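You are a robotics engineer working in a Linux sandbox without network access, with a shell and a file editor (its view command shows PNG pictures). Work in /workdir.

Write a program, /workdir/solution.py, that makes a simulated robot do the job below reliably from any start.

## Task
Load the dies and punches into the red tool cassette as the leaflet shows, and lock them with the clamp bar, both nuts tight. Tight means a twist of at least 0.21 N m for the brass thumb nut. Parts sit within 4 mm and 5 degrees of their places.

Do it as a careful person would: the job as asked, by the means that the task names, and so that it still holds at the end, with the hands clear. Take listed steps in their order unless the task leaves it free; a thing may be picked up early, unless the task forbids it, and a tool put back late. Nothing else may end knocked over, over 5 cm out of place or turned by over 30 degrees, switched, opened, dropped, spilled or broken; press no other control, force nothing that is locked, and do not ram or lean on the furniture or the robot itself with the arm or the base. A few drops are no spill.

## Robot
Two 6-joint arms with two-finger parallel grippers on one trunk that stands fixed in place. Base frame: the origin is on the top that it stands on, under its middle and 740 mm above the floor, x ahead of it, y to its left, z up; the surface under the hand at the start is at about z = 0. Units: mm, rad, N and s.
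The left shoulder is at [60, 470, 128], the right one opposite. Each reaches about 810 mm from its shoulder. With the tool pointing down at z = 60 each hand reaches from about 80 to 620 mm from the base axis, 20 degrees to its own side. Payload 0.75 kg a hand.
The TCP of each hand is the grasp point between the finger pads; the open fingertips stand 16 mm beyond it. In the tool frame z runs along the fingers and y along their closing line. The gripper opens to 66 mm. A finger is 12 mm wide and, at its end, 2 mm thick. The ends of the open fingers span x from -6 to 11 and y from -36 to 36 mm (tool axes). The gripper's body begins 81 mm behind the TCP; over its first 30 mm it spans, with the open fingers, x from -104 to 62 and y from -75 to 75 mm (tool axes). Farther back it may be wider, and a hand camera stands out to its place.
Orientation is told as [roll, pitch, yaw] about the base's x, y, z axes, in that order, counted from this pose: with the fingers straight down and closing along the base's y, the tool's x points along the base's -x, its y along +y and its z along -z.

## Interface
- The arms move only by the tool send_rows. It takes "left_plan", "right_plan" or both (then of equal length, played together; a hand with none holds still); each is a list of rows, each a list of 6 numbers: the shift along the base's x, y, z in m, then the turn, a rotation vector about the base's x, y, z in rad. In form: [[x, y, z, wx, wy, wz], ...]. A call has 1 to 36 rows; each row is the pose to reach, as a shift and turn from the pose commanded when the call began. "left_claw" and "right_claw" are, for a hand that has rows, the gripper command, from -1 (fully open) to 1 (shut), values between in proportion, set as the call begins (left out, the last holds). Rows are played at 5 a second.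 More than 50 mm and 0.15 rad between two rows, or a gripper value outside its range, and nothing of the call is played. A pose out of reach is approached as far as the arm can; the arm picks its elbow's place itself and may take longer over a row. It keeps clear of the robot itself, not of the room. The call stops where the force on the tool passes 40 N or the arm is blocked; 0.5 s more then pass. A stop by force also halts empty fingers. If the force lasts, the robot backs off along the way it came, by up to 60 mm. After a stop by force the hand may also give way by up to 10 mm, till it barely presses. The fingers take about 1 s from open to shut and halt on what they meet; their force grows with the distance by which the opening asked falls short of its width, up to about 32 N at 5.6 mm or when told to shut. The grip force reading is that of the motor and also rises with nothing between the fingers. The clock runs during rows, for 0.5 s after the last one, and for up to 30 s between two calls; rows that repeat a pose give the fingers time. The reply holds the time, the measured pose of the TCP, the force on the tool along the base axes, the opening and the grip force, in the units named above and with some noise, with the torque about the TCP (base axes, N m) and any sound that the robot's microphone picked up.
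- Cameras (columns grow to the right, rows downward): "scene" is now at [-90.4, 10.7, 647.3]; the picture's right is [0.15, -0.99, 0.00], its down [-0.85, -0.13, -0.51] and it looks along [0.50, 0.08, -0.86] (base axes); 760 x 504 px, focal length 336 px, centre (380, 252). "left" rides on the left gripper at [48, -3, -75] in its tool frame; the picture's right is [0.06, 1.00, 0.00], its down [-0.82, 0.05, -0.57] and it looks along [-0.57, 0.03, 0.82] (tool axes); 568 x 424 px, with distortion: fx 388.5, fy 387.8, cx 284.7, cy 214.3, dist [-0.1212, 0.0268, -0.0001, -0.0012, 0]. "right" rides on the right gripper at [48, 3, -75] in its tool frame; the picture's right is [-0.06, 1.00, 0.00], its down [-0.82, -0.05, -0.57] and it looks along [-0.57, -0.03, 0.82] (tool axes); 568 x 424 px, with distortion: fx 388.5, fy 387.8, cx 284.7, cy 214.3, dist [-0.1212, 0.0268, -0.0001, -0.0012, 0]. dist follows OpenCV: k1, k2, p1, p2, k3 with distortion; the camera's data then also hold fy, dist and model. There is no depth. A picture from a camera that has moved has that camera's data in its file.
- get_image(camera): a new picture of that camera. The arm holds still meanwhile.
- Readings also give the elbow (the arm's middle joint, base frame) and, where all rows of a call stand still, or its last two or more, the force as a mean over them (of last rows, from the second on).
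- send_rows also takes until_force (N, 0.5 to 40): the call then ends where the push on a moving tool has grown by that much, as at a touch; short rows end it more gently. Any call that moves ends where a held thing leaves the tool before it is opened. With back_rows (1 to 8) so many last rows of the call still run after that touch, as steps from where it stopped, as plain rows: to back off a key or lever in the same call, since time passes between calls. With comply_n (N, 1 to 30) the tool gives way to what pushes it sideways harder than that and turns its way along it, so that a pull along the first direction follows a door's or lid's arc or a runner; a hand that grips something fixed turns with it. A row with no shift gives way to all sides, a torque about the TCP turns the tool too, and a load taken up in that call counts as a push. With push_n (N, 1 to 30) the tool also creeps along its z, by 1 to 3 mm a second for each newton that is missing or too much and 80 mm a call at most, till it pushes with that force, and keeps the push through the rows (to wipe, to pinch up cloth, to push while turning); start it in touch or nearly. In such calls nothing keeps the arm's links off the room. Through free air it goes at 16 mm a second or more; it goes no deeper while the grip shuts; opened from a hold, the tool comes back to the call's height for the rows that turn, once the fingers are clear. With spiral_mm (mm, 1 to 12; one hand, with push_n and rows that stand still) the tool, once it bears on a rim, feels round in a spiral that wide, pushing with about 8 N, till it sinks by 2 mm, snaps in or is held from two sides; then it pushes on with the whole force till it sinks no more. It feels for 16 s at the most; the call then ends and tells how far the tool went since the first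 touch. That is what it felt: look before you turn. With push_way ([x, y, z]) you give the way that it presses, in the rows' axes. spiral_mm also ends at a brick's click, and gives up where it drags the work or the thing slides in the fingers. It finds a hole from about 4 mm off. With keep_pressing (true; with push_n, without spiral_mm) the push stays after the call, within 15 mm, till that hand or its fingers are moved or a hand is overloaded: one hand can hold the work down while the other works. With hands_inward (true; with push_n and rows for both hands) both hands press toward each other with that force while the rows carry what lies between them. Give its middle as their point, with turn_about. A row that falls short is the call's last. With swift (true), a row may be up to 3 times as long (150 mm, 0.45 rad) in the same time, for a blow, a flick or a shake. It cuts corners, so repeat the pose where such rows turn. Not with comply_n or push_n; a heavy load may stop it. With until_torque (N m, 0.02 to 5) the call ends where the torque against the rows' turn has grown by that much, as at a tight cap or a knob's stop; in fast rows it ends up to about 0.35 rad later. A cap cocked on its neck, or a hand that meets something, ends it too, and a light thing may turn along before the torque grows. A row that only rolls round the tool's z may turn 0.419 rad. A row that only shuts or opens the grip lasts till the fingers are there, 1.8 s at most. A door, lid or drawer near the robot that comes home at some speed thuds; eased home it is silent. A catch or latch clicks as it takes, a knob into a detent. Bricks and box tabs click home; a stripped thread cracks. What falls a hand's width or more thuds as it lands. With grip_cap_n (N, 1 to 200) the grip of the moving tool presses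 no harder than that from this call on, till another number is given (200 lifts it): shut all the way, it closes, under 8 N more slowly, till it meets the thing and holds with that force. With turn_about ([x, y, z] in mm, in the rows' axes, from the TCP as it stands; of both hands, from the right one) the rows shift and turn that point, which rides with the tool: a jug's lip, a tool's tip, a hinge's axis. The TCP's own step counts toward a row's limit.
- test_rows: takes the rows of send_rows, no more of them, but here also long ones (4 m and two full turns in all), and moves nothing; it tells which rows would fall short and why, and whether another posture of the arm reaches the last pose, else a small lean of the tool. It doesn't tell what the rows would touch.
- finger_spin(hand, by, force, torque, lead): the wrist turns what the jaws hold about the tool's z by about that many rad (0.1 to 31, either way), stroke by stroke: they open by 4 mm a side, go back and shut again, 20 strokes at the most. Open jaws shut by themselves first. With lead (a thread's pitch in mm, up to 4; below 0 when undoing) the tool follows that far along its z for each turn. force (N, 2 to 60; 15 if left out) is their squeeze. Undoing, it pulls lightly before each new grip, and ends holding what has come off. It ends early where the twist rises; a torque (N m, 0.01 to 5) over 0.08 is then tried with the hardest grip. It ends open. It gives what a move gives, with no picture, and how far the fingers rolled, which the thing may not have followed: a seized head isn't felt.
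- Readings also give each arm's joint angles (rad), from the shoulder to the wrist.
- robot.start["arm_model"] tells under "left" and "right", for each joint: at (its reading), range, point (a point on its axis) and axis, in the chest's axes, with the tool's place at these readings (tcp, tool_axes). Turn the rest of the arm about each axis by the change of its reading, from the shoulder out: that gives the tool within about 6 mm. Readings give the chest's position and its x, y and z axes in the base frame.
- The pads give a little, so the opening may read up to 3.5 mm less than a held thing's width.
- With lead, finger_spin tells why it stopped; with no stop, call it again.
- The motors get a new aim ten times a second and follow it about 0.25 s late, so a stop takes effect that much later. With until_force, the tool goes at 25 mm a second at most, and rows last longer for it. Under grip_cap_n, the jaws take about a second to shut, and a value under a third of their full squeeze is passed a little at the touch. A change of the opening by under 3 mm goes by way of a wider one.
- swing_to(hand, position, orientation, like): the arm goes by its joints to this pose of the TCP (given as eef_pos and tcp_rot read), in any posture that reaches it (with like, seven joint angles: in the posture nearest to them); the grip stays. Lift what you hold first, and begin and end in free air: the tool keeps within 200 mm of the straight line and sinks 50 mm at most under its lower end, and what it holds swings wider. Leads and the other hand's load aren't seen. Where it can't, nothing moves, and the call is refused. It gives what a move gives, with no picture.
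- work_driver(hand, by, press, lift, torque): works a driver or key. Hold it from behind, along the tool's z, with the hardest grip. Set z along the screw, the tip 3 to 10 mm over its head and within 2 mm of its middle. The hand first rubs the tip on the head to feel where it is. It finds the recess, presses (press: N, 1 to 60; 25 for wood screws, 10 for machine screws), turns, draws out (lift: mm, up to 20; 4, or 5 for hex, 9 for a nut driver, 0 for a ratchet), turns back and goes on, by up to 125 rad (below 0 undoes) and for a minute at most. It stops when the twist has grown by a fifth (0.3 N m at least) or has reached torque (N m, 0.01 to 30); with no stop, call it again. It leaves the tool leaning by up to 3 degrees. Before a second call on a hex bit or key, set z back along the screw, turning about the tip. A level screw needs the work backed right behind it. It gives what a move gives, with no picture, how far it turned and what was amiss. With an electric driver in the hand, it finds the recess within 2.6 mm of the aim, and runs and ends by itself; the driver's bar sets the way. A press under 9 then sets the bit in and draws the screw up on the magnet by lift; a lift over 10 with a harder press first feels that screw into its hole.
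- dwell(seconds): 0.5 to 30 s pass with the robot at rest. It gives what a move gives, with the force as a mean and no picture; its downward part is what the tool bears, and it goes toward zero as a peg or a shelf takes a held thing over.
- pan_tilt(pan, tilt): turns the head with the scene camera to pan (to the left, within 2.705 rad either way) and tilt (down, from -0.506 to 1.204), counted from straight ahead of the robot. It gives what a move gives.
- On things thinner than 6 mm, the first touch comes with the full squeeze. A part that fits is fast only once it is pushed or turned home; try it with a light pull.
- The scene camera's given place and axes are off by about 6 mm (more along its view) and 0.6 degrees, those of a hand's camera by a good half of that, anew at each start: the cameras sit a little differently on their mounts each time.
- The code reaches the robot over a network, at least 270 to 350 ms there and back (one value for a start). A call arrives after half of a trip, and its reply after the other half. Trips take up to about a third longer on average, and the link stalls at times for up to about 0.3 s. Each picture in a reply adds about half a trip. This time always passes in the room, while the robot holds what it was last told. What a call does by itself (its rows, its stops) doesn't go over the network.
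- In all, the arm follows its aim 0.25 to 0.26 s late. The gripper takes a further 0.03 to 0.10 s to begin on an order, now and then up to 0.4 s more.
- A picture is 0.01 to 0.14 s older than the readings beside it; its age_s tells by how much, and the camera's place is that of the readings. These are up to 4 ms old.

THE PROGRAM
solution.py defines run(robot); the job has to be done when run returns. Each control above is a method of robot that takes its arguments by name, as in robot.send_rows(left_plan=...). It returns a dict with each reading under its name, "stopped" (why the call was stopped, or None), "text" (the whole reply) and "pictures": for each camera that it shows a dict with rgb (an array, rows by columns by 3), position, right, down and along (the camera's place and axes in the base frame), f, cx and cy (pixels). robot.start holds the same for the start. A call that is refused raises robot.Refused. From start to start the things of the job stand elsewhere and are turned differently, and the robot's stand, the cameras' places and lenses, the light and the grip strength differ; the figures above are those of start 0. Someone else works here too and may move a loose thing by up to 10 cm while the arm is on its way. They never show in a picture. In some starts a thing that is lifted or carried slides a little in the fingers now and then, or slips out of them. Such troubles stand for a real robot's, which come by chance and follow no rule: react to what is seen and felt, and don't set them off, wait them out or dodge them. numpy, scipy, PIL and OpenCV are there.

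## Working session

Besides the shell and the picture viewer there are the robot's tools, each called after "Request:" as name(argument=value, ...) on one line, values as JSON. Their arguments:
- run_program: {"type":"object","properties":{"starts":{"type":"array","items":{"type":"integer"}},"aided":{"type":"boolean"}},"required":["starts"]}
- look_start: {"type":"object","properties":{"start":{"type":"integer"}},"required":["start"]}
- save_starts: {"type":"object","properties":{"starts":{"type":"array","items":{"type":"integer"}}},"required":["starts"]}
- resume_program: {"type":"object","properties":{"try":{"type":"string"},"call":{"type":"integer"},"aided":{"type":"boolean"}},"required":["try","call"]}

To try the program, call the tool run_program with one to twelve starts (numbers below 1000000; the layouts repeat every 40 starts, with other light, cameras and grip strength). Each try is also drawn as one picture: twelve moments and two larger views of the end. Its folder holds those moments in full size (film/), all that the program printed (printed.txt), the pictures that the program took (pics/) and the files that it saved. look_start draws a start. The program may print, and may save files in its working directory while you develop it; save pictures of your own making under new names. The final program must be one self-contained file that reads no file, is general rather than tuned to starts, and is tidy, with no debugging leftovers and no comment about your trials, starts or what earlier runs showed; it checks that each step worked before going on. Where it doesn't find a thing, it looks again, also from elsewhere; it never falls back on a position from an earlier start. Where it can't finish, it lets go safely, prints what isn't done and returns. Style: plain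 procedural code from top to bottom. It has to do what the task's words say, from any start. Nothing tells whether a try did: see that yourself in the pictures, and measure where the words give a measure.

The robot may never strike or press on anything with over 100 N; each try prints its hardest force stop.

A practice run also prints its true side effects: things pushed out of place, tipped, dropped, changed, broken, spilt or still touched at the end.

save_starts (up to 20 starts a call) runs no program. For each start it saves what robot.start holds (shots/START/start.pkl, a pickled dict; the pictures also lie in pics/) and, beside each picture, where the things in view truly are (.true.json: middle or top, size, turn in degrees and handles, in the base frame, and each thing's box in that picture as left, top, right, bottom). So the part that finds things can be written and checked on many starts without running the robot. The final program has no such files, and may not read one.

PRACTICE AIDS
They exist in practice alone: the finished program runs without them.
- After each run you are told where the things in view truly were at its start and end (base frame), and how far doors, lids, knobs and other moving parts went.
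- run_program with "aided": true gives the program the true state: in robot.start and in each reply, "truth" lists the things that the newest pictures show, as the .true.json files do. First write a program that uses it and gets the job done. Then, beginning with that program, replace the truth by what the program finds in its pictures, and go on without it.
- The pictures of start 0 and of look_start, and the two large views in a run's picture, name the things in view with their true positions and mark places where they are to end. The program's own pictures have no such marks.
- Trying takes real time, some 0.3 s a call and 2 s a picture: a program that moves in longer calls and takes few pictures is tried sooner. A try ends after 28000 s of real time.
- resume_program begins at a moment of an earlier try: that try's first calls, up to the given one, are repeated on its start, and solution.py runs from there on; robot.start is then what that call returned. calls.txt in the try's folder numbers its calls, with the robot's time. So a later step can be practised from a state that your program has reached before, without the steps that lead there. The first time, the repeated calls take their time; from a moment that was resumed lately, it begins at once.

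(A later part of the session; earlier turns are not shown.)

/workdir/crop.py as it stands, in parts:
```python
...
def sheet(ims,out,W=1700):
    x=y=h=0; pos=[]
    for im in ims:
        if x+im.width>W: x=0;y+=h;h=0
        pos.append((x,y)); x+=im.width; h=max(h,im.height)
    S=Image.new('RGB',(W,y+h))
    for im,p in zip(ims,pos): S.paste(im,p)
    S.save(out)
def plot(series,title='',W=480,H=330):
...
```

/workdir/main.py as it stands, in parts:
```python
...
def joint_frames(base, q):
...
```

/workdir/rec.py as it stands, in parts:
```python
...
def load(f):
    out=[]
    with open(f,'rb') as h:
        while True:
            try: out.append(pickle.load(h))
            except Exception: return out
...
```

```bash
cd /workdir; cat src/s6.py src/s7.py
```

```text
# ----------------------------------------------------------------------------------- finding the parts

STOCK = ['clamp bar', 'ear punch', 'ear punch', 'orange punch', 'blue punch', 'green die', 'red die', 'blue die',
         'yellow die', 'nut', 'nut']


def missing(w):
    left = list(STOCK)
    for part in w['parts']:
        left.remove(part['kind'])
    return left


def forget(w, part):
    w['parts'] = [other for other in w['parts'] if other is not part]


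def screens(w, part=None):
    """The things that may hide a part."""
    return [other for other in w['parts'] + [w['cassette']] + w['racks'] if other is not part]


def convincing(thing):
    return thing['seen'][0] > 25 and thing['shares'][0] > 0.47 and thing['score'] > 0


def or_askew(thing, views, others, widths):
    """A fitted thing, or the same at another height and tilt if that suits the views clearly better."""
    loose = fit(thing, views, others, ANY_WAY, widths)
    return loose if loose['score'] > 1.08 * thing['score'] + 3 and apart(loose, thing) > 2 else thing


def floors_at(w, spot):
    """The heights on which something may rest near a spot."""
    floors = [0]
    for plate in [w['cassette']] + w['racks']:
        if (np.abs(put(inv(plate['T']), spot)) < plate['shape']['half'] + 20)[:2].all():
            floors += [plate['shape']['top'], SEAT]
            if plate is w['cassette'] and len(w['parts']) > 9:
                floors += [BAR_SEAT, NUT_SEAT, NUT_ON_STUD, 68.5]
    return floors


def recognise(w, spot, views):
    """The part that the views show at a spot, if any."""
    known, wanted = screens(w), sorted(set(missing(w)))
    bar, small = [kind for kind in wanted if kind == 'clamp bar'], [kind for kind in wanted if kind != 'clamp bar']
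    for kinds, any_way in ((bar, False), (sorted(set(STOCK[1:])), False), (small, True), (bar, True)):
        for part in search(kinds, spot, views, known, floors_at(w, spot), any_way)[:1] if kinds else []:
            part = or_askew(part, views, known, FROM_AFAR)
            if part['kind'] == 'ear punch':
                turned = fit(dict(part, T=part['T'] @ turn(Z, np.pi)), views, known, ANY_WAY * 0.1)
                part = max(part, turned, key=lambda part: part['score'])
            if convincing(part) and part_clearance(part['shape'], part['T'][None], known)[0] > -3:
                return part
    return None


def still_there(w, part, scene):
    seen, borne = agreement(scene, part['shape'], inv(scene['T']) @ part['T'], screens(w, part) + w['room'][:3])[1]
    return borne > 0.55 * seen - 0.5


def overviews(w, scene):
    """The scene view, then views of the table from above with the hands."""
    yield scene
    for arm in w['arms']:
        for x, y in ((440, 480), (440, 230), (280, 40), (150, 250), (0, 170)):
            spot = np.array([x, y * arm['side'], 0.0])
            q, eyes = outlooks(w, arm, spot, [290, 340])
            take_over(w, arm)
            for best in np.argsort(-eyes[:, Z])[:5]:
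                if plan_way(w, arm, posture(arm), q[best]):
                    travel(w, arm, q[best])
                    yield hand_view(w, arm)
                    break


def next_spot(w, view, tried):
    """Where to look next: at the bar, then at the nearest thing not accounted for, then where a part was lost."""
    arm, yellow = w['at work'], from_above(view, coloured(view, 'yellow') & ~silhouette(view, w['room'], 2), 5)
    spots = [np.r_[patch.mean(0), 24] for patch in patches(yellow, 3000) if 'clamp bar' in missing(w)]
    spots += sorted((spot for spot, _ in spots_in(w, view)), key=lambda spot: norm(spot - tool(arm)[:3, 3])
                    + 1000 * (spot[Y] * arm['side'] < 0) + 3000 * (spot[X] > w['cassette']['T'][X, 3] + 330))
    return next((spot for spot in spots + w['lost at'] if all(norm(spot - other) > 25 for other in tried)), None)


def look_over(w):
    """Brings the list of parts up to date: forgets those that have gone, and finds those that are missing."""
    scene, tried, looks = scene_view(w), [], 0
    w['parts'] = [part for part in w['parts'] if still_there(w, part, scene)]
    w['unknown'] = [new_thing('unseen', np.eye(4))]
    for view in overviews(w, scene):
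        while missing(w) and looks < 30 and (spot := next_spot(w, view, tried)) is not None:
            part, looks = recognise(w, spot, look_at(w, spot) + [view]), looks + 1
            if part is None:
                tried.append(spot)
                continue
            if part['kind'] not in missing(w):
                forget(w, min((other for other in w['parts'] if other['kind'] == part['kind']), key=lambda other: other['shares'][0]))
            w['parts'].append(part)
        if not missing(w):
            break
    for arm in w['arms']:
        park(w, arm)
    strange = [spot for spot, size in spots_in(w, scene) if size > 0.5 and all(norm(spot - centre_of(part)) > 90 for part in w['parts'])]
    w['unknown'], w['lost at'] = [new_thing('unknown', shift(*spot[:2])) for spot in strange], []


# -------------------------------------------------------------------------------------------- planning

HOVER, MOVE_COST = 55.0, 2.5
PLAYS = (5.0, 2.4)


def holds_on(shape):
    """Where the pads may take a part: the point between them, the heading across their line, the width,
    how far along the fingers that point may lie, and a cost."""
    if shape['family'] == 'nut':
        return [((0, 0, 11.2), yaw, 29.7, (9, 12), 0) for yaw in np.arange(4) * np.pi / 4]
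    if shape['family'] == 'bar':
        return ([((x, 0, 85.6), 0, 15.3, (9, 12), abs(x) / 10) for x in (-10, 0, 10)]
                + [((x, 0, 26), np.pi / 2, 9.8, (9,), 4) for x in (-34, 34)])
    by_the_ends = [((0, 0, z), np.pi / 2, shape['length'], (9, 14, 19), 0.3 + abs(z - shape['weight_at'][Z]) / 15)
                   for z in (20, 31, 42)]
    across = [(36, 26, 0), (47, 26, 0.4)] if shape['family'] == 'die' else [(35, 26, 0), (63, 13.8, 0.8)]
    return by_the_ends + [((0, 0, z), 0, width, (9, 13), cost) for z, width, cost in across]


def grasps_of(shape):
    """Poses of the tool in the part's frame, their widths and their costs."""
    if 'grasps' not in shape:
        finger, found = SHAPES['finger skin'], []
        for point, yaw, width, depths, cost in holds_on(shape):
            skin = np.concatenate([(finger + [0, width / 2 + 1, 0]) * [1, side, 1] for side in (1, -1)])
            for pitch, roll, depth in product(np.radians(np.arange(-180, 180, 7.5)), (0, np.pi), depths):
                T = shift(*point) @ pointing(yaw, pitch) @ turn(Z, roll) @ shift(-2.5, 0, -depth)
                if distance_to(shape, put(T, skin)).min() > 0.9 and distance_to(shape, put(T, SHAPES['hand skin'])).min() > 8:
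                    found.append((T, width, cost + 0.15 * (depth - 9) + 0.7 * min(abs(pitch), 1)))
        shape['grasps'] = [np.array(column) for column in zip(*found)]
    return shape['grasps']


def headroom(shape, T, things):
    """How far a part has to be lifted from a pose to be well clear of everything."""
    lifts = np.arange(25, 130, 5.0)
    cramped = part_clearance(shape, shift(z=lifts) @ T, things) < 10
    return lifts[np.argmin(cramped)] if not cramped.all() else 60.0


def stations(arm, T, lift):
    """Postures for tool poses at which a part is taken or left: there, on the way in, and with the part lifted."""
    return joints_for(arm['base'], np.array([T, T @ shift(z=-HOVER / 2), T @ shift(z=-HOVER), shift(z=lift) @ T]))


def reach_costs(arm, T, lift):
    """What it costs to work at these tool poses as far as joints and table are concerned; infinite if it cannot be."""
    costs = np.full(len(T), np.inf)
    corners = np.array([(62, 0, -70), (-120, 0, -94), (32, 0, -28), (-28, 0, -28), (0, 75, -72), (0, -75, -72)])
    near = norm((T @ [0, 0, -200, 1] - arm['base'][:, 3])) < 600
    rows = np.flatnonzero(near & (T[:, Z, Z] < -0.2) & (put(T, corners)[..., Z].min(1) > 8))
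    q = stations(arm, T[rows], lift[rows])
    margin = np.where(np.abs(q - q[0]).max((0, 2)) < 0.9, joint_margin(arm, q).min(0), -1)
    costs[rows] = np.where(margin > 0.03, 4 * (0.25 - margin).clip(0) + 0.4 * (1 + T[rows, Z, Z]), np.inf)
    return costs


def gap_costs(arm, T, lift, width, things):
    """What it costs to work at these tool poses as far as other things are concerned, for each of the plays."""
    q, costs = stations(arm, T, lift), np.full((len(PLAYS), len(T)), np.inf)
    for i, play in enumerate(PLAYS):
        rows = np.flatnonzero(costs.min(0) > i)
        if len(rows):
            opening = np.tile(width[rows] + 2 * play, len(q))
            gaps = arm_clearance(arm, q[:, rows].reshape(-1, 6), opening, things).reshape(len(q), -1).min(0)
            costs[i, rows] = np.where(gaps > -1.5, i + 0.3 * (5 - gaps).clip(0) + 3 * (1 - gaps).clip(0), np.inf)
    return costs


def free_poses(w, part, toward, count=8):
    """Poses in which a part can rest on the table at a few open spots, and a cost for each."""
    shape, things, spots = part['shape'], things_about(w, part), []
    grid = np.array([(x, y, 30.0) for x in range(60, 560, 20) for y in range(-460, 470, 20)])
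    grid = grid[on_table(w, grid, 60)]
    room = clearance(grid[:, None], np.array([60.0]), things, False) + 60
    costs = (norm(grid - centre_of(part)) + norm(grid - toward)) / 600 + (80 - room).clip(0) / 25
    costs[room < 38] = np.inf
    while len(spots) < count and np.isfinite(costs).any():
        spots.append((grid[costs.argmin()], costs.min()))
        costs[norm(grid - spots[-1][0]) < 110] = np.inf
    rests = shape['rests'] + [rest @ turn(Z, np.pi) for rest in shape['rests'] if abs(rest[Z, Z]) < 0.9 and not shape.get('ear')]
    turns = np.concatenate([turn(Z, np.arange(12) * np.pi / 6) @ rest for rest in rests])
    turns = shift(*(-put(turns, shape['centre'][None])[:, 0, :2]).T, -put(turns, shape['corners'])[..., Z].min(1)) @ turns
    poses = np.concatenate([shift(*spot[:2]) @ turns for spot, _ in spots] + [turns[:0]])
    costs = np.repeat([cost - spots[0][1] for _, cost in spots], len(turns))
    clear = part_clearance(shape, poses, things, False) > 12
    return poses[clear], costs[clear]


def cheapest_chains(costs, fees, tolls, ends):
    """For moves that pass a part from pose to pose: the least cost from the ends to each pose, and to having
    it in each grasp of each arm.  `costs` is indexed by pose, arm and grasp."""
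    standing = np.where(ends, 0, np.inf)
    for _ in range(4):
        carried = (costs + (standing + tolls)[:, None, None]).min(0) + fees
        standing = np.minimum(standing, (costs + carried).min((1, 2)))
    return standing, carried


def first_move(w, part, goals, stops, tolls, fees):
    """The first of the cheapest moves that bring a part to one of the goals, by way of stops on the table.
    Clearances are worked out only for the moves that come into question."""
    shape, things = part['shape'], things_about(w, part)
    grasps, widths, _ = grasps_of(shape)
    poses, tolls = np.r_[part['T'][None], goals, stops], np.r_[np.zeros(1 + len(goals)), tolls]
    index = np.arange(len(poses))
    lifts = np.r_[headroom(shape, part['T'], things), [headroom(shape, goals[0], things)] * len(goals), [30] * len(stops)]
    costs = np.array([[reach_costs(arm, T @ grasps, np.full(len(grasps), lift)) for arm in w['arms']]
                      for T, lift in zip(poses, lifts)], np.float32)
    open_question = np.isfinite(costs)
    for _ in range(150):
        behind, taken = cheapest_chains(costs, fees, tolls, index == 0)
        ahead, left = cheapest_chains(costs, fees, tolls, (index > 0) & (index <= len(goals)))
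        if not np.isfinite(ahead[0]):
            break
        through = costs + tolls[:, None, None] + np.minimum(behind[:, None, None] + left, ahead[:, None, None] + taken)
        through[~open_question] = np.inf
        if through.min() < ahead[0] + 1e-3:
            chosen = np.argsort(through, None)[:min(150, np.isfinite(through).sum())]
            for a, arm in enumerate(w['arms']):
                p, _, g = (i[chosen // len(grasps) % 2 == a] for i in np.unravel_index(chosen, costs.shape))
                if len(p):
                    costs[p, a, g] += gap_costs(arm, poses[p] @ grasps[g], lifts[p], widths[g], things).min(0)
            open_question.flat[chosen] = False
            continue
        a, g = np.unravel_index((costs[0] + left).argmin(), left.shape)
        p = 1 + (costs[:, a, g] + ahead + tolls)[1:].argmin()
        opening = widths[g] + 2 * PLAYS[gap_costs(w['arms'][a], poses[0] @ grasps[[g]], lifts[:1], widths[[g]], things).argmin()]
        arm, rest = dict(w['arms'][a], opening=opening, held=None), dict(w, parts=[o for o in w['parts'] if o is not part])
        start, end = (stations(arm, poses[i] @ grasps[g], lifts[i]) for i in (0, p))
        if not plan_way(w, arm, home_of(arm), start[2]):
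            costs[0, a, g] = np.inf
        elif not plan_way(rest, dict(arm, opening=widths[g], held=dict(part, grip=inv(grasps[g]))), start[3], end[3]):
            costs[p, a, g] = np.inf
        else:
            return dict(cost=ahead[0], arm=w['arms'][a], grasp=grasps[g], width=widths[g], opening=opening,
                        goal=poses[p], last=p <= len(goals))
    return dict(cost=np.inf)


def plan_move(w, part, goal, variety):
    """The next move of a part toward a goal.  With `variety`, other grasps than the best come up."""
    costs = grasps_of(part['shape'])[2]
    fees = MOVE_COST + costs + variety * w['random'].random((2, len(costs)))
    goals = goal @ twins(part['shape'])
    move = first_move(w, part, goals, goals[:0], [], fees)
    if move['cost'] > 2 * MOVE_COST + 0.5:
        move = first_move(w, part, goals, *free_poses(w, part, goal[:3, 3]), fees)
    return move if np.isfinite(move['cost']) else None
```

```bash
cd /workdir; cat src/s8.py src/s9.py; cat devrun.py rec.py dv.py solution.py
```

```text
# -------------------------------------------------------------------------------------------- handling

NEARBY = np.array([2.5, 2.5, 0.6, 0.01, 0.01, 0.05])
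IN_HAND = np.array([4, 1.5, 4, 0.015, 0.12, 0.015])
NUDGES = [(0, 0), (0, 0), (0.8, 0), (-0.8, 0), (0, 0.8), (0, -0.8), (1.3, 0.5), (-1.3, -0.5)]
DOWN = np.array([0, 0, -1])


def holds(arm):
    return -5 < arm['opening'] - arm['held']['width'] < 3


def pick(w, part, move):
    """Looks at the part from close by, takes it and lifts it."""
    arm, name = move['arm'], part['kind']
    take_over(w, arm)
    grip(arm, move['opening'])
    travel(w, arm, joints_for(arm['base'], part['T'] @ move['grasp'] @ shift(z=-HOVER)))
    part.update(fit(part, [hand_view(w, arm)], screens(w, part), NEARBY, CLOSE_UP))
    goal, lift = part['T'] @ move['grasp'], headroom(part['shape'], part['T'], things_about(w, part))
    forget(w, part)
    if not convincing(part):
        raise Setback('the %s is not where it was' % name)
    if not feel_along(arm, goal @ shift(z=[-39, -26, -13, 0]), goal[:3, Z]):
        raise Setback('the fingers meet something on the way to the ' + name)
    settle(arm, goal, 1.0)
    grip(arm, 0)
    arm['held'] = dict(part, grip=inv(tool(arm)) @ part['T'], width=move['width'], mass=part['shape']['mass'])
    if not holds(arm):
        raise Setback('the fingers do not hold the ' + name)
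    glide(arm, shift(z=lift) @ tool(arm), 5, learn=False)


def look_in_hand(w, arm):
    """Finds out how the held part sits between the fingers now."""
    view, held, T = hand_view(w, arm), arm['held'], tool(arm)
    if not holds(arm):
        raise Setback('the %s has slipped out' % held['kind'])
    for slides in (product((-5, 0, 5), (0, 6), (-0.12, 0, 0.12)), product((-10, -4, 4, 10), (0, 7, 14, 21), (-0.5, -0.25, 0, 0.25, 0.5))):
        guesses = [T @ shift(x, 0, z + 9) @ turn(Y, angle) @ shift(z=-9) @ held['grip'] for x, z, angle in slides]
        best = max((fit(dict(held, T=G), [view], [], IN_HAND, CLOSE_UP, T) for G in guesses), key=lambda part: part['score'])
        if convincing(best):
            held['grip'] = inv(T) @ best['T']
            return True
    return False


def lower(arm, entry, goal, height):
    """Lowers the held part from a height over the entry pose, slides it to the goal and seats it there."""
    hold = inv(arm['held']['grip'])
    heights = np.linspace(height, 2.5, int(height / 9) + 2)[1:]
    if not feel_along(arm, shift(z=heights) @ entry @ hold, DOWN):
        return False
    push = (goal - entry)[:3, 3]
    if push.any():
        push = push / norm(push)
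        glide(arm, shift(*2.5 * (push - DOWN)) @ goal @ hold, 2, learn=False)
    glide(arm, shift(*push + 1.5 * DOWN) @ goal @ hold, 2, learn=False)
    return miss(arm, goal @ hold)[Z] < 2


def let_go(w, arm):
    """Lets the part bear its own weight, opens and draws back."""
    held, arm['held'] = arm['held'], None
    w['lost at'] = [np.r_[(tool(arm) @ held['grip'])[:2, 3], 24]]
    follow(arm, posture(arm)[None], learn=False)
    grip(arm, held['width'] + 8)
    glide(arm, tool(arm) @ shift(z=-HOVER), 7)


def set_down(w, arm, entry, goal, exact):
    """Carries the held part over the entry pose and puts it down at the goal; then looks where it stands."""
    held = arm['held']
    top = height = headroom(held['shape'], entry, things_about(w))
    travel(w, arm, joints_for(arm['base'], shift(z=height) @ entry @ inv(held['grip'])))
    for nudge in NUDGES if exact else NUDGES[:2]:
        height = min(top, miss(arm, entry @ inv(held['grip']))[Z] + 14)
        if miss(arm, entry @ inv(held['grip']))[Z] < top - 6:
            glide(arm, shift(z=height) @ entry @ inv(held['grip']), 4)
        if not look_in_hand(w, arm) and exact:
            raise Setback('the %s is not to be made out in the hand' % held['kind'])
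        if lower(arm, entry @ shift(*nudge), goal @ shift(*nudge), height):
            break
    else:
        if exact:
            raise Setback('the %s does not go in' % held['kind'])
    let_go(w, arm)
    view, others = hand_view(w, arm), screens(w)
    part = fit(new_thing(held['kind'], goal), [view], others, NEARBY * [1, 1, 0.5, 0.5, 0.5, 0.5], CLOSE_UP)
    part = or_askew(part, [view], others, CLOSE_UP)
    if convincing(part):
        w['parts'].append(part)


def put_aside(w, arm):
    """Puts the held part down on an open spot of the table."""
    held = arm['held']
    part = dict(held, T=tool(arm) @ held['grip'])
    poses, costs = free_poses(w, part, part['T'][:3, 3])
    T, lift = poses @ inv(held['grip']), np.full(len(poses), 30.0)
    costs = costs + reach_costs(arm, T, lift) + MOVE_COST * (poses[:, Z, Z] < 0.9)
    for i in np.argsort(costs)[:min(60, np.isfinite(costs).sum())]:
        if (np.isfinite(gap_costs(arm, T[[i]], lift[[i]], np.array([held['width']]), things_about(w)).min())
                and plan_way(w, arm, posture(arm), stations(arm, T[i], 30)[3])):
            return set_down(w, arm, poses[i], poses[i], False)
    feel_along(arm, shift(z=-np.arange(8, 400, 8.0)) @ tool(arm), DOWN)
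    let_go(w, arm)


def recover(w):
    """After a setback: gets the hand into free air and empty."""
    arm = w['at work']
    if arm['held'] and not holds(arm):
        w['lost at'], arm['held'] = [np.r_[(tool(arm) @ arm['held']['grip'])[:2, 3], 24]], None
    arm['extra'] = np.zeros(6)
    if not arm['held']:
        grip(arm, min(max(arm['opening'] + 6, 20), WIDE))
    lift = max(140 - tool(arm)[Z, 3], 25)
    for goal in (shift(z=lift) @ tool(arm), tool(arm) @ shift(z=-40), shift(z=20) @ tool(arm)):
        if joint_margin(arm, line(arm, tool(arm), goal, 10)).min() > 0:
            glide(arm, goal, 8, learn=False)
            break
    swing(arm, posture(arm))
    if arm['held']:
        put_aside(w, arm)


# ------------------------------------------------------------------------------------------------ nuts

SPIN, TIGHT_READING = 2.6, 0.38


def over_stud(arm, stud, height, spin=None):
    """Postures with the fingers straight down along a stud, closing across the cassette unless a spin is given."""
    q = joints_for(arm['base'], stud @ shift(z=height) @ pointing(np.pi / 2, 0))
    q[..., 5] = (q[..., 5] + np.pi / 2) % np.pi - np.pi / 2 if spin is None else spin
    return q


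def take_nut(arm, stud, height, spin):
    """From above the stud, takes the nut so that the hand pushes it to no side."""
    swing(arm, over_stud(arm, stud, 100, spin))
    follow(arm, over_stud(arm, stud, np.array([90, 82, 76, 73]), spin))
    if not feel_along(arm, tool_at(arm, over_stud(arm, stud, np.array([height]), spin)), DOWN):
        raise Setback('the fingers meet something on the way to the nut')
    settle(arm, tool_at(arm, over_stud(arm, stud, height, spin)))
    grip(arm, 0)
    if not 25 < arm['opening'] < 33:
        raise Setback('the fingers do not hold the nut')
    arm['way'] = np.eye(6)[5]
    follow(arm, posture(arm)[None], learn=False)


def leave_nut(arm, stud):
    grip(arm, 39)
    follow(arm, over_stud(arm, stud, np.array([72, 80, 90, 100]), posture(arm)[5]), learn=False)


def screw_down(w, nut, stud):
    """Runs a nut down its stud stroke by stroke, then tightens it from a deeper grip till the wrist feels the twist."""
    arm = max(w['arms'], key=lambda arm: min(joint_margin(arm, over_stud(arm, stud, np.array([57, 100]))).min(), 0.3)
              - norm(arm['base'][:3, 3] - stud[:3, 3]) / 5000)
    take_over(w, arm)
    grip(arm, 39)
    travel(w, arm, over_stud(arm, stud, 100))
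    felt, turned = 0, 0
    for stroke in range(16):
        nut.update(fit(nut, [hand_view(w, arm)], screens(w, nut), NEARBY * [0.2, 0.2, 4, 1, 1, 0.1], CLOSE_UP))
        left = nut['T'][Z, 3] - NUT_SEAT
        if not convincing(nut) or norm((nut['T'] - stud)[:2, 3]) > 3:
            forget(w, nut)
            raise Setback('the nut is not on its stud')
        if felt >= 2 and left < 1.2:
            return
        near_seat = left < 2 or turned > 30
        if not felt:
            take_nut(arm, stud, max(NUT_SEAT + left + 20, 66), -SPIN)
            try:
                send(arm, arm['sent'] + np.outer(np.linspace(0, 2 * SPIN, 37 if near_seat else 17)[1:], np.eye(6)[5]),
                     **({'until_torque': 0.25} if near_seat else {}))
            except Setback:
                near_seat = True
            turned += posture(arm)[5] + SPIN
            leave_nut(arm, stud)
        if felt or near_seat and (left < 0.8 or posture(arm)[5] < SPIN - 0.3 or turned > 38):
            take_nut(arm, stud, 58 + stroke % 3, over_stud(arm, stud, 60)[5] - 0.25)
            twists = []
            while len(twists) < 4 and max(twists, default=0) < TIGHT_READING:
                send(arm, arm['sent'] + np.outer([0.06, 0.12, 0.12], np.eye(6)[5]))
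                twists.append(abs(arm['twist']))
            felt = felt + 1 if max(twists) >= TIGHT_READING else 0
            leave_nut(arm, stud)
    raise Setback('the nut does not come tight')


# --------------------------------------------------------------------------------------------- the job

def place(kind, x, y, z, heading=1):
    """A place in the cassette's frame; parts in a slot are pushed home along their heading, where an ear points too."""
    return dict(kind=kind, T=shift(x, y, z) @ turn(Z, heading * np.pi / 2), tight=False, tries=0)


def leaflet():
    far = [('ear punch', 50, 1), ('ear punch', -50, -1), ('orange punch', 12.5, 1), ('blue punch', -17.5, 1)]
    near = [('green die', 50), ('red die', 20), ('blue die', -15), ('yellow die', -55)]
    return ([place(kind, SLOT_X, y, SEAT, heading) for kind, y, heading in far]
            + [place(kind, -SLOT_X, y, SEAT) for kind, y in near] + [place('clamp bar', 0, 0, BAR_SEAT)]
            + [place('nut', 0, y, NUT_ON_STUD) for y in (STUD_Y, -STUD_Y)])


def occupant(w, place):
    """The part that sits in a place as it should."""
    for part in w['parts']:
        if part['kind'] == place['kind']:
            offs = inv(w['cassette']['T'] @ place['T']) @ part['T'] @ twins(part['shape'])
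            off = offs[offs[:, X, X].argmax()]
            low = NUT_SEAT - NUT_ON_STUD if part['kind'] == 'nut' else 0
            if norm(off[:2, 3]) < 3.3 and low - 2 < off[Z, 3] < 2 and off[Z, Z] > np.cos(0.06) and (
                    off[X, X] > np.cos(0.06) or part['kind'] == 'nut'):
                return part
    return None


def way_in(w, place):
    """The pose over which a part comes down and the pose at which it ends: in a slot, flush with what is ahead."""
    T = w['cassette']['T'] @ place['T']
    if SHAPES[place['kind']]['family'] not in ('die', 'punch'):
        return T, T
    middle, half = put(inv(T), w['cassette']['T'][:3, 3])[X], SHAPES[place['kind']]['length'] / 2
    ahead, behind = middle + SLOT_END - half, middle - SLOT_END + half
    for part in filter(None, (occupant(w, other) for other in w['places'] if other is not place)):
        x, y, _ = put(inv(T), part['T'][:3, 3])
        if abs(y) < 5 and x > 0:
            ahead = min(ahead, x - part['shape']['length'] / 2 - half)
        elif abs(y) < 5:
            behind = max(behind, x + part['shape']['length'] / 2 + half)
    if ahead - behind < 8:
        return [T @ shift(x=(ahead + behind) / 2)] * 2
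    return T @ shift(x=ahead - 4), T @ shift(x=ahead)


def fill(w, place):
    """Makes the next move toward filling a place."""
    settled = [occupant(w, other) for other in w['places']]
    loose = [part for part in w['parts'] if part['kind'] == place['kind'] and not any(part is other for other in settled)]
    if not loose:
        raise Setback('no %s is to be found' % place['kind'])
    entry, goal = way_in(w, place)
    loose.sort(key=lambda part: (norm(centre_of(part) - goal[:3, 3]) > 90, -put(inv(w['cassette']['T']), centre_of(part))[Y] * place['T'][Y, 3]))
    for part in loose:
        move = plan_move(w, part, goal, min(0.5 * place['tries'], 3))
        if move:
            pick(w, part, move)
            if move['last']:
                twin = inv(goal) @ move['goal']
                return set_down(w, move['arm'], entry @ twin, move['goal'], True)
            return set_down(w, move['arm'], move['goal'], move['goal'], False)
    raise Setback('there is no way to bring the %s to its place' % place['kind'])


def undone(w):
    return [place for place in w['places'] if not occupant(w, place) or place['kind'] == 'nut' and not place['tight']]


def work(w):
    """Takes the leaflet's steps in order, each time starting from what is seen."""
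    look_over(w)
    while undone(w) and undone(w)[0]['tries'] < 9:
        place = undone(w)[0]
        nut = occupant(w, place)
        try:
            if nut:
                screw_down(w, nut, w['cassette']['T'] @ shift(*place['T'][:2, 3]))
                place['tight'] = True
            else:
                fill(w, place)
        finally:
            place['tries'] += 1
        look_over(w)


def get_ready(w):
    """Parks the arms, finds cassette, racks and room, and calibrates arms and cameras."""
    for arm in w['arms']:
        start = tool(arm)
        glide(arm, shift(HOME[X], start[Y, 3], HOME[Z]) @ pointing(0, 0), 40, learn=False)
        swing(arm, home_of(arm))
    for pan, tilt in ((0, 1.05), (0.3, 0.95), (-0.3, 0.95)):
        w['robot'].pan_tilt(pan=pan, tilt=tilt)
        scene = scene_view(w)
        cassettes = find_plates(scene, 'cassette')
        if cassettes:
            break
    else:
        raise Setback('the cassette is not to be seen')
    w.update(cassette=cassettes[0], racks=find_plates(scene, 'rack'))
    find_room(w, scene)
    calibrate(w, scene)
    find_room(w, scene)


def new_world(robot):
    return {'robot': robot, 'arms': [new_arm(robot, 'left', 1), new_arm(robot, 'right', -1)], 'at work': None,
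            'scene error': np.eye(4), 'parts': [], 'unknown': [new_thing('unseen', np.eye(4))], 'lost at': [],
            'places': leaflet(), 'random': np.random.default_rng(0)}


def carry_out(w):
    for setbacks in range(25):
        try:
            if setbacks:
                recover(w)
            work(w)
            break
        except (Setback, w['robot'].Refused) as trouble:
            print('Setback:', trouble)


def report(w):
    for place in undone(w):
        print('Not done:', place['kind'])
    if not undone(w):
        print('All parts are in the cassette and both nuts are tight.')


def run(robot):
    build_shapes()
    w = new_world(robot)
    get_ready(w)
    carry_out(w)
    report(w)
"""dev wrapper: logs, snapshots, resume"""
import sys,os,time,pickle,traceback,resource
import numpy as np
import main,rec
from main import *
from dv import desc
def snapshot(w):
    d=rec.pack_world(w); d.update({k:w[k] for k in ('places','lost at')}); d['at']=w['at work'] and w['at work']['name']; return d
def restore(d,robot):
    w=rec.unpack_world(d,robot); w.update({k:d[k] for k in ('places','lost at')}); w['random']=np.random.default_rng(0)
    w['at work']=next((a for a in w['arms'] if a['name']==d['at']),None); return w
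def hook(R,out,snaps=None,views=None):
    def log(*a): print('%4d %5.0f'%(R.n,R.clock),*a,file=out,flush=True)
    def wrap(name,fn):
        keep=getattr(main,name); setattr(main,name,lambda *a,**k:fn(keep,*a,**k))
    def snap(tag,w):
        if snaps: pickle.dump((R.n,tag,snapshot(w)),snaps); snaps.flush()
    def truth(): return [(t['name'][:12],t['centre'],t['yaw'],t.get('tilt')) for t in (R.truth or [])]
    def look_over_(f,w):
        snap('look_over',w); n=[p['kind'] for p in w['parts']]; f(w); log('look_over: had',len(n),'now',len(w['parts']),'unknown',[centre_of(t)[:2] for t in w['unknown']]); snap('looked',w)
    def still(f,w,p,s):
        r=f(w,p,s)
        if not r: log('  gone?',desc(p))
        return r
    def recognise_(f,w,spot,vs):
        if views: pickle.dump((R.n,'recognise',snapshot(w),[rec.pack_view(v) for v in vs],spot),views); views.flush()
        t=time.process_time(); r=f(w,spot,vs); log('  spot',spot[:2],len(vs),r and desc(r),'cpu %.0f'%(time.process_time()-t)); return r
    def hand_view_(f,w,arm):
        v=f(w,arm); who=sys._getframe(2).f_code.co_name
        if views and who in ('pick','look_in_hand','set_down','screw_down'): pickle.dump((R.n,who,snapshot(w),[rec.pack_view(v)],arm['name']),views); views.flush()
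        return v
    def plan_(f,w,part,goal,var):
        t=time.process_time(); m=f(w,part,goal,var)
        log('PLAN',desc(part)[:62],m and '%s cost %.1f theta %.0f width %.1f open %.1f last %s -> %s'%(m['arm']['name'],m['cost'],np.degrees(np.arccos(-m['grasp'][2,2])),m['width'],m['opening'],m['last'],desc(new_thing(part['kind'],m['goal']))[13:]),'cpu %.0f'%(time.process_time()-t)); return m
    def fit_(f,thing,*a,**k):
        r=f(thing,*a,**k); who=sys._getframe(2).f_code.co_name
        if who in ('pick','set_down','screw_down'): log('  fit',who,desc(r),'moved',change(thing['T'],r['T'])*[1,1,1,57.3,57.3,57.3])
        return r
    def askew_(f,thing,*a):
        r=f(thing,*a)
        if r is not thing: log('  askew',desc(r))
        return r
    def inhand_(f,w,arm):
        g=arm['held']['grip']; t=time.process_time(); r=f(w,arm); P=shift(z=9); log('  in hand',r,'open',arm['opening'],'slid',change(P,arm['held']['grip']@inv(g)@P)*[1,1,1,57.3,57.3,57.3],'cpu %.0f'%(time.process_time()-t)); return r
    def feel_(f,arm,aims,way,learn=True):
        ms=[]; keep=main.glide
        def g(a,aim,*r,**k): keep(a,aim,*r,**k); ms.append('%.1f,%.1f,%.1f'%tuple(miss(a,aim)))
        main.glide=g
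        try: r=f(arm,aims,way,learn)
        finally: main.glide=keep
        log('  feel',r,' '.join(ms[-7:])); return r
    def lower_(f,arm,entry,goal,h):
        r=f(arm,entry,goal,h); log('  lower from %.0f'%h,r,'miss',miss(arm,goal@inv(arm['held']['grip'])),'rot',change(goal,tool(arm)@arm['held']['grip'])[3:]*57.3); return r
    def leave_(f,arm,stud):
        log('  nut: z %.1f spin %.2f lag %.0f twist %.2f open %.1f'%(tool(arm)[2,3],posture(arm)[5],1000*(arm['sent']-arm['read'])[5],arm['twist'],arm['opening']),[t for t in truth() if 'brass' in t[0] and t[1][2]>30]); f(arm,stud)
    def recover_(f,w): snap('recover',w); log('RECOVER',traceback.format_exc(limit=-1).strip().split('\n')[-1]); f(w)
    def send_(f,arm,c,**k):
        try: return f(arm,c,**k)
        except Setback as e: log('  STOP',e,sys._getframe(2).f_code.co_name,sys._getframe(3).f_code.co_name,tool(arm)[:3,3]); raise
    for n,fn in dict(look_over=look_over_,still_there=still,recognise=recognise_,hand_view=hand_view_,plan_move=plan_,fit=fit_,or_askew=askew_,look_in_hand=inhand_,feel_along=feel_,lower=lower_,leave_nut=leave_,recover=recover_,send=send_).items(): wrap(n,fn)
    main.print=lambda *a:(log('PRINT',*a),print(R.n,*a)) 
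    return log
def run(robot,resume=None):
    R=rec.Rec(robot); log=hook(R,open('trace.txt','w'),open('snaps.pk','wb'),open('views.pk','wb')); t0=time.time()
    try:
        if not resume: main.run(R)
        else:
            folder,call=resume; build_shapes(); R.n=call
            n,tag,d=[s for s in rec.load('/workdir/runs/%s/snaps.pk'%folder) if s[0]==call][0]; w=restore(d,R)
            if tag=='recover': main.recover(w)
            main.carry_out(w); main.report(w)
    except Exception: log(traceback.format_exc()); print(traceback.format_exc(limit=-2))
    print('calls %d clock %.0f cpu %.0f real %.0f MB %.0f'%(R.n,R.clock,time.process_time(),time.time()-t0,resource.getrusage(0).ru_maxrss/1e3))
"""dev: recording wrapper"""
import pickle,time,copy,numpy as np,cv2
def slim(o):
    if isinstance(o,dict):
        o=dict(o)
        if o.get('pictures'): o['pictures']={k:{a:(b if a!='rgb' else cv2.imencode('.png',b)[1]) for a,b in p.items()} for k,p in o['pictures'].items()}
    return o
def fat(o):
    o=dict(o)
    if o.get('pictures'): o['pictures']={k:{a:(b if a!='rgb' else cv2.imdecode(b,1)) for a,b in p.items()} for k,p in o['pictures'].items()}
    return o
class Rec:
    def __init__(s,robot):
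        s.robot=robot; s.start=robot.start; s.Refused=robot.Refused; s.f=open('log.pk','wb'); s.n=0; s.truth=robot.start.get('truth'); s.clock=0
        s.dump(('start',{},slim(robot.start)))
    def dump(s,x): pickle.dump(x,s.f); s.f.flush()
    def __getattr__(s,name):
        def call(**k):
            s.n+=1
            try: o=getattr(s.robot,name)(**k)
            except s.Refused as e: s.dump((name,k,{'refused':str(e)})); raise
            s.dump((name,k,slim(o))); s.truth=o.get('truth',s.truth); s.clock=o.get('clock',s.clock)
            return o
        return call
def load(f):
    out=[]
    with open(f,'rb') as h:
        while True:
            try: out.append(pickle.load(h))
            except Exception: return out
class Replay:
    class Refused(Exception): pass
    class End(BaseException): pass
    def __init__(s,L): s.L=L; s.n=0; s.start=fat(L[0][2]); s.truth=s.start.get('truth'); s.clock=0
    def __getattr__(s,name):
        def call(**k):
            s.n+=1
            if s.n>=len(s.L): raise s.End('end of log')
            n,kk,o=s.L[s.n]
            if n!=name: raise s.End('call %d is %s, not %s'%(s.n,n,name))
            if 'refused' in o: raise s.Refused(o['refused'])
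            s.truth=o.get('truth',s.truth); s.clock=o.get('clock',s.clock)
            return fat(o)
        return call
def pack_thing(t):
    d={k:v for k,v in t.items() if k!='shape'}
    if t.get('kind') in (None,'wall','block'): d['solids']=t['shape']['solids']
    return d
def pack_view(v):
    d={k:v[k] for k in ('f','c','T')}; d['image']=cv2.imencode('.png',v['image'])[1]; d['valid']=np.packbits(v['valid']); d['covers']=[pack_thing(t) for t in v['covers']]; return d
def unpack_thing(d):
    import main
    return dict(d,shape=main.hull_shape(d['solids']) if 'solids' in d else main.SHAPES[d['kind']])
def unpack_view(d):
    im=cv2.imdecode(d['image'],1)
    return dict(d,image=im,valid=np.unpackbits(d['valid'])[:im.shape[0]*im.shape[1]].reshape(im.shape[:2])>0,covers=[unpack_thing(t) for t in d['covers']])
def pack_world(w):
    d={k:[pack_thing(t) for t in w[k]] for k in ('room','racks','parts','unknown')}; d.update({k:pack_thing(w[k]) for k in ('cassette','table')}); d['scene error']=w['scene error']
    d['arms']=[{k:(v if k!='held' or v is None else pack_thing(v)) for k,v in a.items() if k!='robot'} for a in w['arms']]; return d
def unpack_world(d,robot=None):
    w={k:[unpack_thing(t) for t in d[k]] for k in ('room','racks','parts','unknown')}; w.update({k:unpack_thing(d[k]) for k in ('cassette','table')}); w['scene error']=d['scene error']
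    w['arms']=[dict(a,robot=robot,held=a['held'] and unpack_thing(a['held'])) for a in d['arms']]; w['robot']=robot; w['at work']=None; return w
"""dev helpers: drawing, truth"""
from main import *
import main,pickle,time
from PIL import Image
from crop import sheet
np.set_printoptions(precision=2,suppress=True,linewidth=180)
def draw(view,things,others=None,s=1,covers=True,box=None,col=(0,255,0)):
    im=(255*(view['image']/255.)**.6).astype(np.uint8)
    if covers and view['covers']:
        m=silhouette(view,view['covers']).astype(np.uint8); im[(m-cv2.erode(m,np.ones((3,3))))>0]=(255,0,255)
    im=cv2.resize(im,None,fx=s,fy=s,interpolation=cv2.INTER_CUBIC)
    for t in things:
        if 'points' not in t['shape']: continue
        w=in_sight(view,t['shape'],inv(view['T'])@t['T'],[o for o in (others or things) if o is not t and 'see_through' not in o['shape']]); k=(w>0)&(t['shape']['clue']<0)
        uv=(project(view,put(t['T'],t['shape']['points'][k]))+.5)*s-.5; im[pixels(im,uv)]=col
    I=Image.fromarray(im)
    return I.crop([int(v*s) for v in box]) if box is not None else I
def around(view,p,r=60):
    u=project(view,np.array(p,float)); k=r*view['f']/norm(view['T'][:3,3]-p); return (u[0]-k,u[1]-k,u[0]+k,u[1]+k),k
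def patch(view,things,p,r=60,size=260):
    b,k=around(view,p,r); s=max(1,int(round(size/2/k))); return draw(view,things,s=min(s,5),box=b).resize((size,size))
KIND={'green-banded die':'green die','red-banded die':'red die','blue-banded die':'blue die','yellow-banded die':'yellow die','ear punch':'ear punch','orange-banded punch':'orange punch','blue-banded punch':'blue punch','clamp bar':'clamp bar','brass thumb nut':'nut'}
def desc(t):
    T=t['T']; return '%-12s c=%s tilt %5.1f yaw %6.1f'%(t['kind'],centre_of(t).round(1),np.degrees(np.arccos(np.clip(T[2,2],-1,1))),np.degrees(np.arctan2(T[1,0],T[0,0])))+(' score %.0f seen %.0f sh %s'%(t['score'],np.ravel(t['seen'])[0],t['shares']) if 'score' in t else '')
def old_views(f,hand,cal=None):
    L=pickle.load(open(f,'rb')); out=[]
    for i,(n,k,o) in enumerate(L):
        if 'clock' in o: last=o
        if n=='get_image' and k['camera']==hand: out.append((last,o))
    return out
def cal0(a):
    import dev2
    c=dev2.CAL[a['name']]; a['offsets']=np.radians(c[0])*([-1,1,1,-1,1,-1] if a['side']>0 else 1); a['base']=twist(np.array(c[1]))@a['base']; a['mount']=a['mount']@twist(np.array(c[2]))
def outline(im,view,things,col=(255,255,0),s=1):
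    im=np.array(im)
    for t in things:
        m=silhouette(view,[t]).astype(np.uint8); m=cv2.resize(m,im.shape[1::-1],interpolation=cv2.INTER_NEAREST); im[(m-cv2.erode(m,np.ones((3,3))))>0]=col
    return Image.fromarray(im)
import sys; sys.path.insert(0,'/workdir')
import devrun
def run(robot): devrun.run(robot)
```

```bash
cd /workdir; cat an1.py replay_follow.py; ls /tmp/follow_025_*; ls runs/ ; ls runs/025* | head -40; cat tplan.py
```

```text
from dv import *
from crop import plot
import glob
np.set_printoptions(precision=1,suppress=True,linewidth=220)
D=[dict(d,run=f[-5:-3]) for f in sorted(glob.glob('/tmp/follow_025*.pk')) for d in pickle.load(open(f,'rb'))]
for d in D:
    a=dict(base=d['base'],held=dict(mass=d['mass']) if d['mass'] else None)
    d['g']=lag(a,d['q1'],np.zeros(6))*1e3; d['f']=lag(a,d['q1'],np.ones(6))*1e3-d['g']
    d['lag']=(d['sent1']+d['offsets']-d['q1'])*1e3; d['dq']=(d['q1']-d['q0'])*1e3; d['want']=(d['path'][-1]-d['q0'])*1e3; d['err']=(d['q1']-d['path'][-1])*1e3
if __name__=='__main__':
  for d in D:
    if d['run']=='55' and (229<=d['n']<=242 or 251<=d['n']<=256 or 411<=d['n']<=426): print(d['n'],d['who'][1][:5],'want',d['want'],'got',d['dq'],'lag-g',d['lag']-d['g'],'extra',d['extra']*1e3)
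  ims=[]
  for j in range(6):
    S=[d for d in D if 'feel_along' in d['who']]
    ims.append(plot([(np.clip([d['dq'][j] for d in s],-25,25),np.array([(d['lag']-d['g'])[j] for d in s]),c,1.5) for s,c in (([d for d in S if d['mass']==0],'blue'),([d for d in S if 0<d['mass']<.3],'green'),([d for d in S if d['mass']>=.3],'red'))],'joint %d'%j,530,380))
  sheet(ims,'/tmp/o.png',1600)
import sys,pickle,numpy as np,main,rec
from main import *
name=sys.argv[1]; L=rec.load('runs/%s/log.pk'%name)[:int(sys.argv[2])]; R=rec.Replay(L); D=[]; keep=main.follow
main.print=lambda *a:None
def follow(arm,path,learn=True):
    d=dict(n=R.n+1,arm=arm['name'],q0=posture(arm),sent0=arm['sent'],way0=arm['way'].copy(),extra=arm['extra'].copy(),path=np.array(path),learn=learn,mass=arm['held']['mass'] if arm['held'] else 0,kind=arm['held'] and arm['held']['kind'],base=arm['base'],offsets=arm['offsets'].copy(),who=[sys._getframe(i).f_code.co_name for i in (1,2,3)])
    r=keep(arm,path,learn); d.update(q1=posture(arm),sent1=arm['sent'],way1=arm['way'].copy(),F=np.r_[r[arm['name']+'_wrist_force'],r[arm['name']+'_ft_torque']]); D.append(d); return r
main.follow=follow
try: main.run(R)
except R.End as e: print(name,e,R.n)
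pickle.dump(D,open('/tmp/follow_%s.pk'%name,'wb')); print(name,len(D),R.n,len(L))
/tmp/follow_025_start45.pk
/tmp/follow_025_start52.pk
/tmp/follow_025_start55.pk
/tmp/follow_025_start59.pk
002_start1
004_start0
005_start0
006_start0
007_start0
008_start0
009_start0
010_start0
011_start0
012_start0
013_start0
014_start0
014_start21
014_start26
014_start39
014_start5
014_start7
015_start0
015_start41
016_start0
017_start0
018_start0
019_start0
019_start41
020_start0
021_start0
022_start0
023_start0
024_start0
024_start26
024_start42
024_start43
024_start44
024_start46
024_start48
024_start49
024_start5
024_start50
024_start51
024_start7
025_start45
025_start52
025_start55
025_start59
runs/025_start45:
calls.txt
film
film.png
log.pk
pics
printed.txt
snaps.pk
solution.py
trace.txt
views.pk

runs/025_start52:
calls.txt
film
film.png
log.pk
pics
printed.txt
snaps.pk
solution.py
trace.txt
views.pk

runs/025_start55:
calls.txt
film
film.png
log.pk
pics
printed.txt
snaps.pk
solution.py
trace.txt
views.pk

runs/025_start59:
calls.txt
film
film.png
from dv import *
import rec,sys
build_shapes(); W=pickle.load(open('worlds.pk','rb'))
def world(s):
    w=rec.unpack_world(W[s]); w.update({'places':leaflet(),'random':np.random.default_rng(0),'lost at':[]})
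    w['room'][0]['berth']=5
    for a in w['arms']: a['read']=home_of(a); a['sent']=a['read']
    for p in w['parts']:
        for _ in range(20):
            g=lambda T:part_clearance(p['shape'],T,things_about(w,p),False)
            if g(p['T'][None])[0]>0: break
            a=np.arange(8)*np.pi/4; c=shift(np.cos(a),np.sin(a))@p['T']; p['T']=c[g(c).argmax()]
    return w
if __name__=='__main__':
  for s in map(int,sys.argv[1:]):
    w=world(s); out=[]; t0=time.time()
    class Done(Exception): pass
    def pick(w,part,move):
        G=move['grasp']; out.append('%s%s%s%d/%.0f:%.1f'%('' if move['last'] else '*',''.join(x[0] for x in part['kind'].split()),move['arm']['name'][0].upper(),np.degrees(np.arccos(-G[2,2])),move['width'],move['cost'])+('!' if move['opening']<move['width']+9 else '')); part['T']=move['goal']
    main.pick=pick; main.set_down=lambda *a:None
    for pl in w['places']:
        for k in range(5):
            if occupant(w,pl): break
            try: main.fill(w,pl)
            except Setback as e:
                out.append('FAIL(%s)'%pl['kind']); p=[p for p in w['parts'] if p['kind']==pl['kind'] and not any(p is occupant(w,o) for o in w['places'])][0]; out.append(desc(p)); p['T']=way_in(w,pl)[1]; break
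        else: out.append('LOOP')
    print(s,'%.0fs'%(time.time()-t0),' '.join(out),flush=True)
```

```bash
cd /workdir; cat > an2.py <<'E'
from an1 import *
import rec
for run in ('45','52','55','59'):
    L=rec.load('runs/025_start%s/log.pk'%run)
    n=0
    for i,(name,k,o) in enumerate(L):
        if o.get('stopped') and 'until_torque' not in k:
            h='left' if 'left_plan' in k or k.get('hand')=='left' else 'right'
            n+=1
            if n<4: print(run,i,name,o['stopped'][:150],o[h+'_eef_pos'],o[h+'_wrist_force'],o[h+'_ft_torque'],np.round(o[h+'_joint angles'],2).tolist()); 
            if n==1: print(o['text'][:700])
E
python3 an2.py
```

```text
45 423 send_rows stopped in row 3 (left hand): the force on the tool passed its limit at 40 N (the readings are from after the stop); the commanded pose is now the mea [258.3, -114.3, 118.1] [-4.9, 12.7, -5.2] [-0.38, -0.2, 0.04] [1.22, 0.89, 0.0, 0.55, 0.08, 1.46, 2.74]
clock: 1043.5
left_eef_pos: [258.3, -114.3, 118.1]
left_tcp_rot: [-0.026, 0.259, 1.515]
left_wrist_force: [-4.9, 12.7, -5.2]
left_ft_torque: [-0.38, -0.2, 0.04]
left_opening: 25.5
left_grip_force: 33.2
left_joint angles: [1.218, 0.89, 0.0, 0.545, 0.079, 1.459, 2.737]
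left_elbow: [150.2, 217.2, 271.2]
right_eef_pos: [246.2, -439.4, 280.5]
right_tcp_rot: [-0.04, 0.003, 0.005]
right_wrist_force: [3.1, 0.6, 4.5]
right_ft_torque: [-0.01, 0.31, 0.0]
right_opening: 33.9
right_grip_force: 0.0
right_joint angles: [0.204, -0.538, 0.0, 1.894, -0.04, 1.798, 0.19]
right_elbow: [-37.8, -489.8, 416.6]
left joints allow a turn about the tool's z of: [5.76, -0.175]
chest position: [-0.1, 0.1, 128.1]
chest ax
52 304 send_rows stopped in row 4 (right hand): the force on the tool passed its limit at 40 N (the readings are from after the stop); the commanded pose is now the me [324.5, 67.9, 52.2] [4.1, 6.6, -0.5] [-0.28, 0.28, 0.12] [1.07, 0.84, 0.0, 0.86, 0.15, 1.25, 2.6]
clock: 1055.2
left_eef_pos: [245.1, 436.5, 281.5]
left_tcp_rot: [-0.01, 0.007, -0.012]
left_wrist_force: [0.4, 0.1, 0.3]
left_ft_torque: [0.02, -0.02, 0.01]
left_opening: 39.6
left_grip_force: 0.2
left_joint angles: [0.166, -0.541, 0.0, 1.892, 0.012, 1.798, 0.155]
left_elbow: [-39.8, 485.9, 414.7]
right_eef_pos: [324.5, 67.9, 52.2]
right_tcp_rot: [-0.028, 0.239, -1.567]
right_wrist_force: [4.1, 6.6, -0.5]
right_ft_torque: [-0.28, 0.28, 0.12]
right_opening: 25.7
right_grip_force: 20.2
right_joint angles: [1.066, 0.836, 0.0, 0.862, 0.148, 1.248, 2.597]
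right_elbow: [189.0, -236.6, 283.8]
right joints allow a turn about the tool's z of: [0.349, -5.585]
chest position: [-0.1, 0.1, 127.8]
chest a
52 307 send_rows stopped in row 4 (right hand): the force on the tool passed its limit at 40 N (the readings are from after the stop); the commanded pose is now the me [301.5, 80.6, 143.7] [-15.4, -30.3, -12.9] [0.36, 0.03, 0.01] [1.1, 0.85, 0.0, 0.53, 0.16, 1.55, 2.61]
52 309 send_rows stopped in row 3 (right hand): the force on the tool passed its limit at 40 N (the readings are from after the stop); the commanded pose is now the me [291.9, 80.3, 113.6] [-14.0, -29.4, -12.7] [0.42, -0.02, -0.05] [1.12, 0.87, 0.0, 0.6, 0.17, 1.52, 2.59]
55 115 send_rows stopped in row 6 (right hand): the force on the tool passed its limit at 40 N (the readings are from after the stop); the commanded pose is now the me [322.7, 76.8, 52.2] [-2.5, -4.8, -2.7] [0.3, -0.27, -0.05] [1.09, 0.85, 0.0, 0.83, 0.09, 1.24, 2.64]
clock: 394.5
left_eef_pos: [248.0, 431.7, 282.0]
left_tcp_rot: [-0.013, -0.007, -0.011]
left_wrist_force: [0.6, 0.6, 0.8]
left_ft_torque: [-0.05, 0.03, -0.02]
left_opening: 65.8
left_grip_force: 0.0
left_joint angles: [0.188, -0.538, 0.0, 1.888, 0.012, 1.784, 0.182]
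left_elbow: [-40.4, 489.4, 413.3]
right_eef_pos: [322.7, 76.8, 52.2]
right_tcp_rot: [0.023, 0.232, -1.569]
right_wrist_force: [-2.5, -4.8, -2.7]
right_ft_torque: [0.3, -0.27, -0.05]
right_opening: 25.7
right_grip_force: 30.9
right_joint angles: [1.094, 0.853, 0.0, 0.831, 0.091, 1.241, 2.644]
right_elbow: [182.0, -236.2, 280.6]
right joints allow a turn about the tool's z of: [0.349, -5.585]
chest position: [0.0, 0.1, 128.0]
chest
55 116 send_rows stopped in row 8 (right hand): the force on the tool passed its limit at 40 N (the readings are from after the stop); the commanded pose is now the me [325.2, 70.6, 65.8] [5.7, 9.9, 0.9] [-0.43, 0.25, 0.04] [1.09, 0.85, 0.0, 0.78, 0.09, 1.32, 2.65]
55 118 swing_to stopped (right hand): the force on the tool passed its limit at 40 N (the readings are from after the stop); the commanded pose is now the measured on [326.1, 68.4, 91.6] [-6.2, -9.6, -3.7] [0.3, -0.27, -0.05] [1.08, 0.85, 0.0, 0.71, 0.1, 1.4, 2.65]
```

```bash
cd /workdir; cat > an3.py <<'E'
from an1 import *
def jac(base,q):
    fr=joint_frames(base,q); p=fr[5][:3,3]
    return np.array([np.r_[np.cross(F[:3,a],p-F[:3,3])/1000,F[:3,a]] for F,a in zip(fr,JOINT_AXES)]).T
for d in D:
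    d['J']=jac(d['base'],d['q1']); d['tau']=d['J'].T@d['F']
if __name__=='__main__':
  ims=[]
  S=[d for d in D if 'take_nut' not in d['who'] and 'let_go' not in d['who'] and d['learn']]
  for j in range(6):
    ims.append(plot([(np.array([d['lag'][j] for d in s]),np.array([d['tau'][j] for d in s]),c,1.5) for s,c in (([d for d in S if d['mass']==0],'blue'),([d for d in S if 0<d['mass']<.3],'green'),([d for d in S if d['mass']>=.3],'red'))],'tau vs lag, joint %d'%j,530,380))
  for j in range(1,4):
    ims.append(plot([(np.array([d['g'][j] for d in s]),np.array([d['tau'][j] for d in s]),c,1.5) for s,c in (([d for d in S if d['mass']==0],'blue'),([d for d in S if 0<d['mass']<.3],'green'),([d for d in S if d['mass']>=.3],'red'))],'tau vs g, joint %d'%j,530,380))
  sheet(ims,'/tmp/o.png',1600)
E
python3 an3.py
```

```text
(no output)
```

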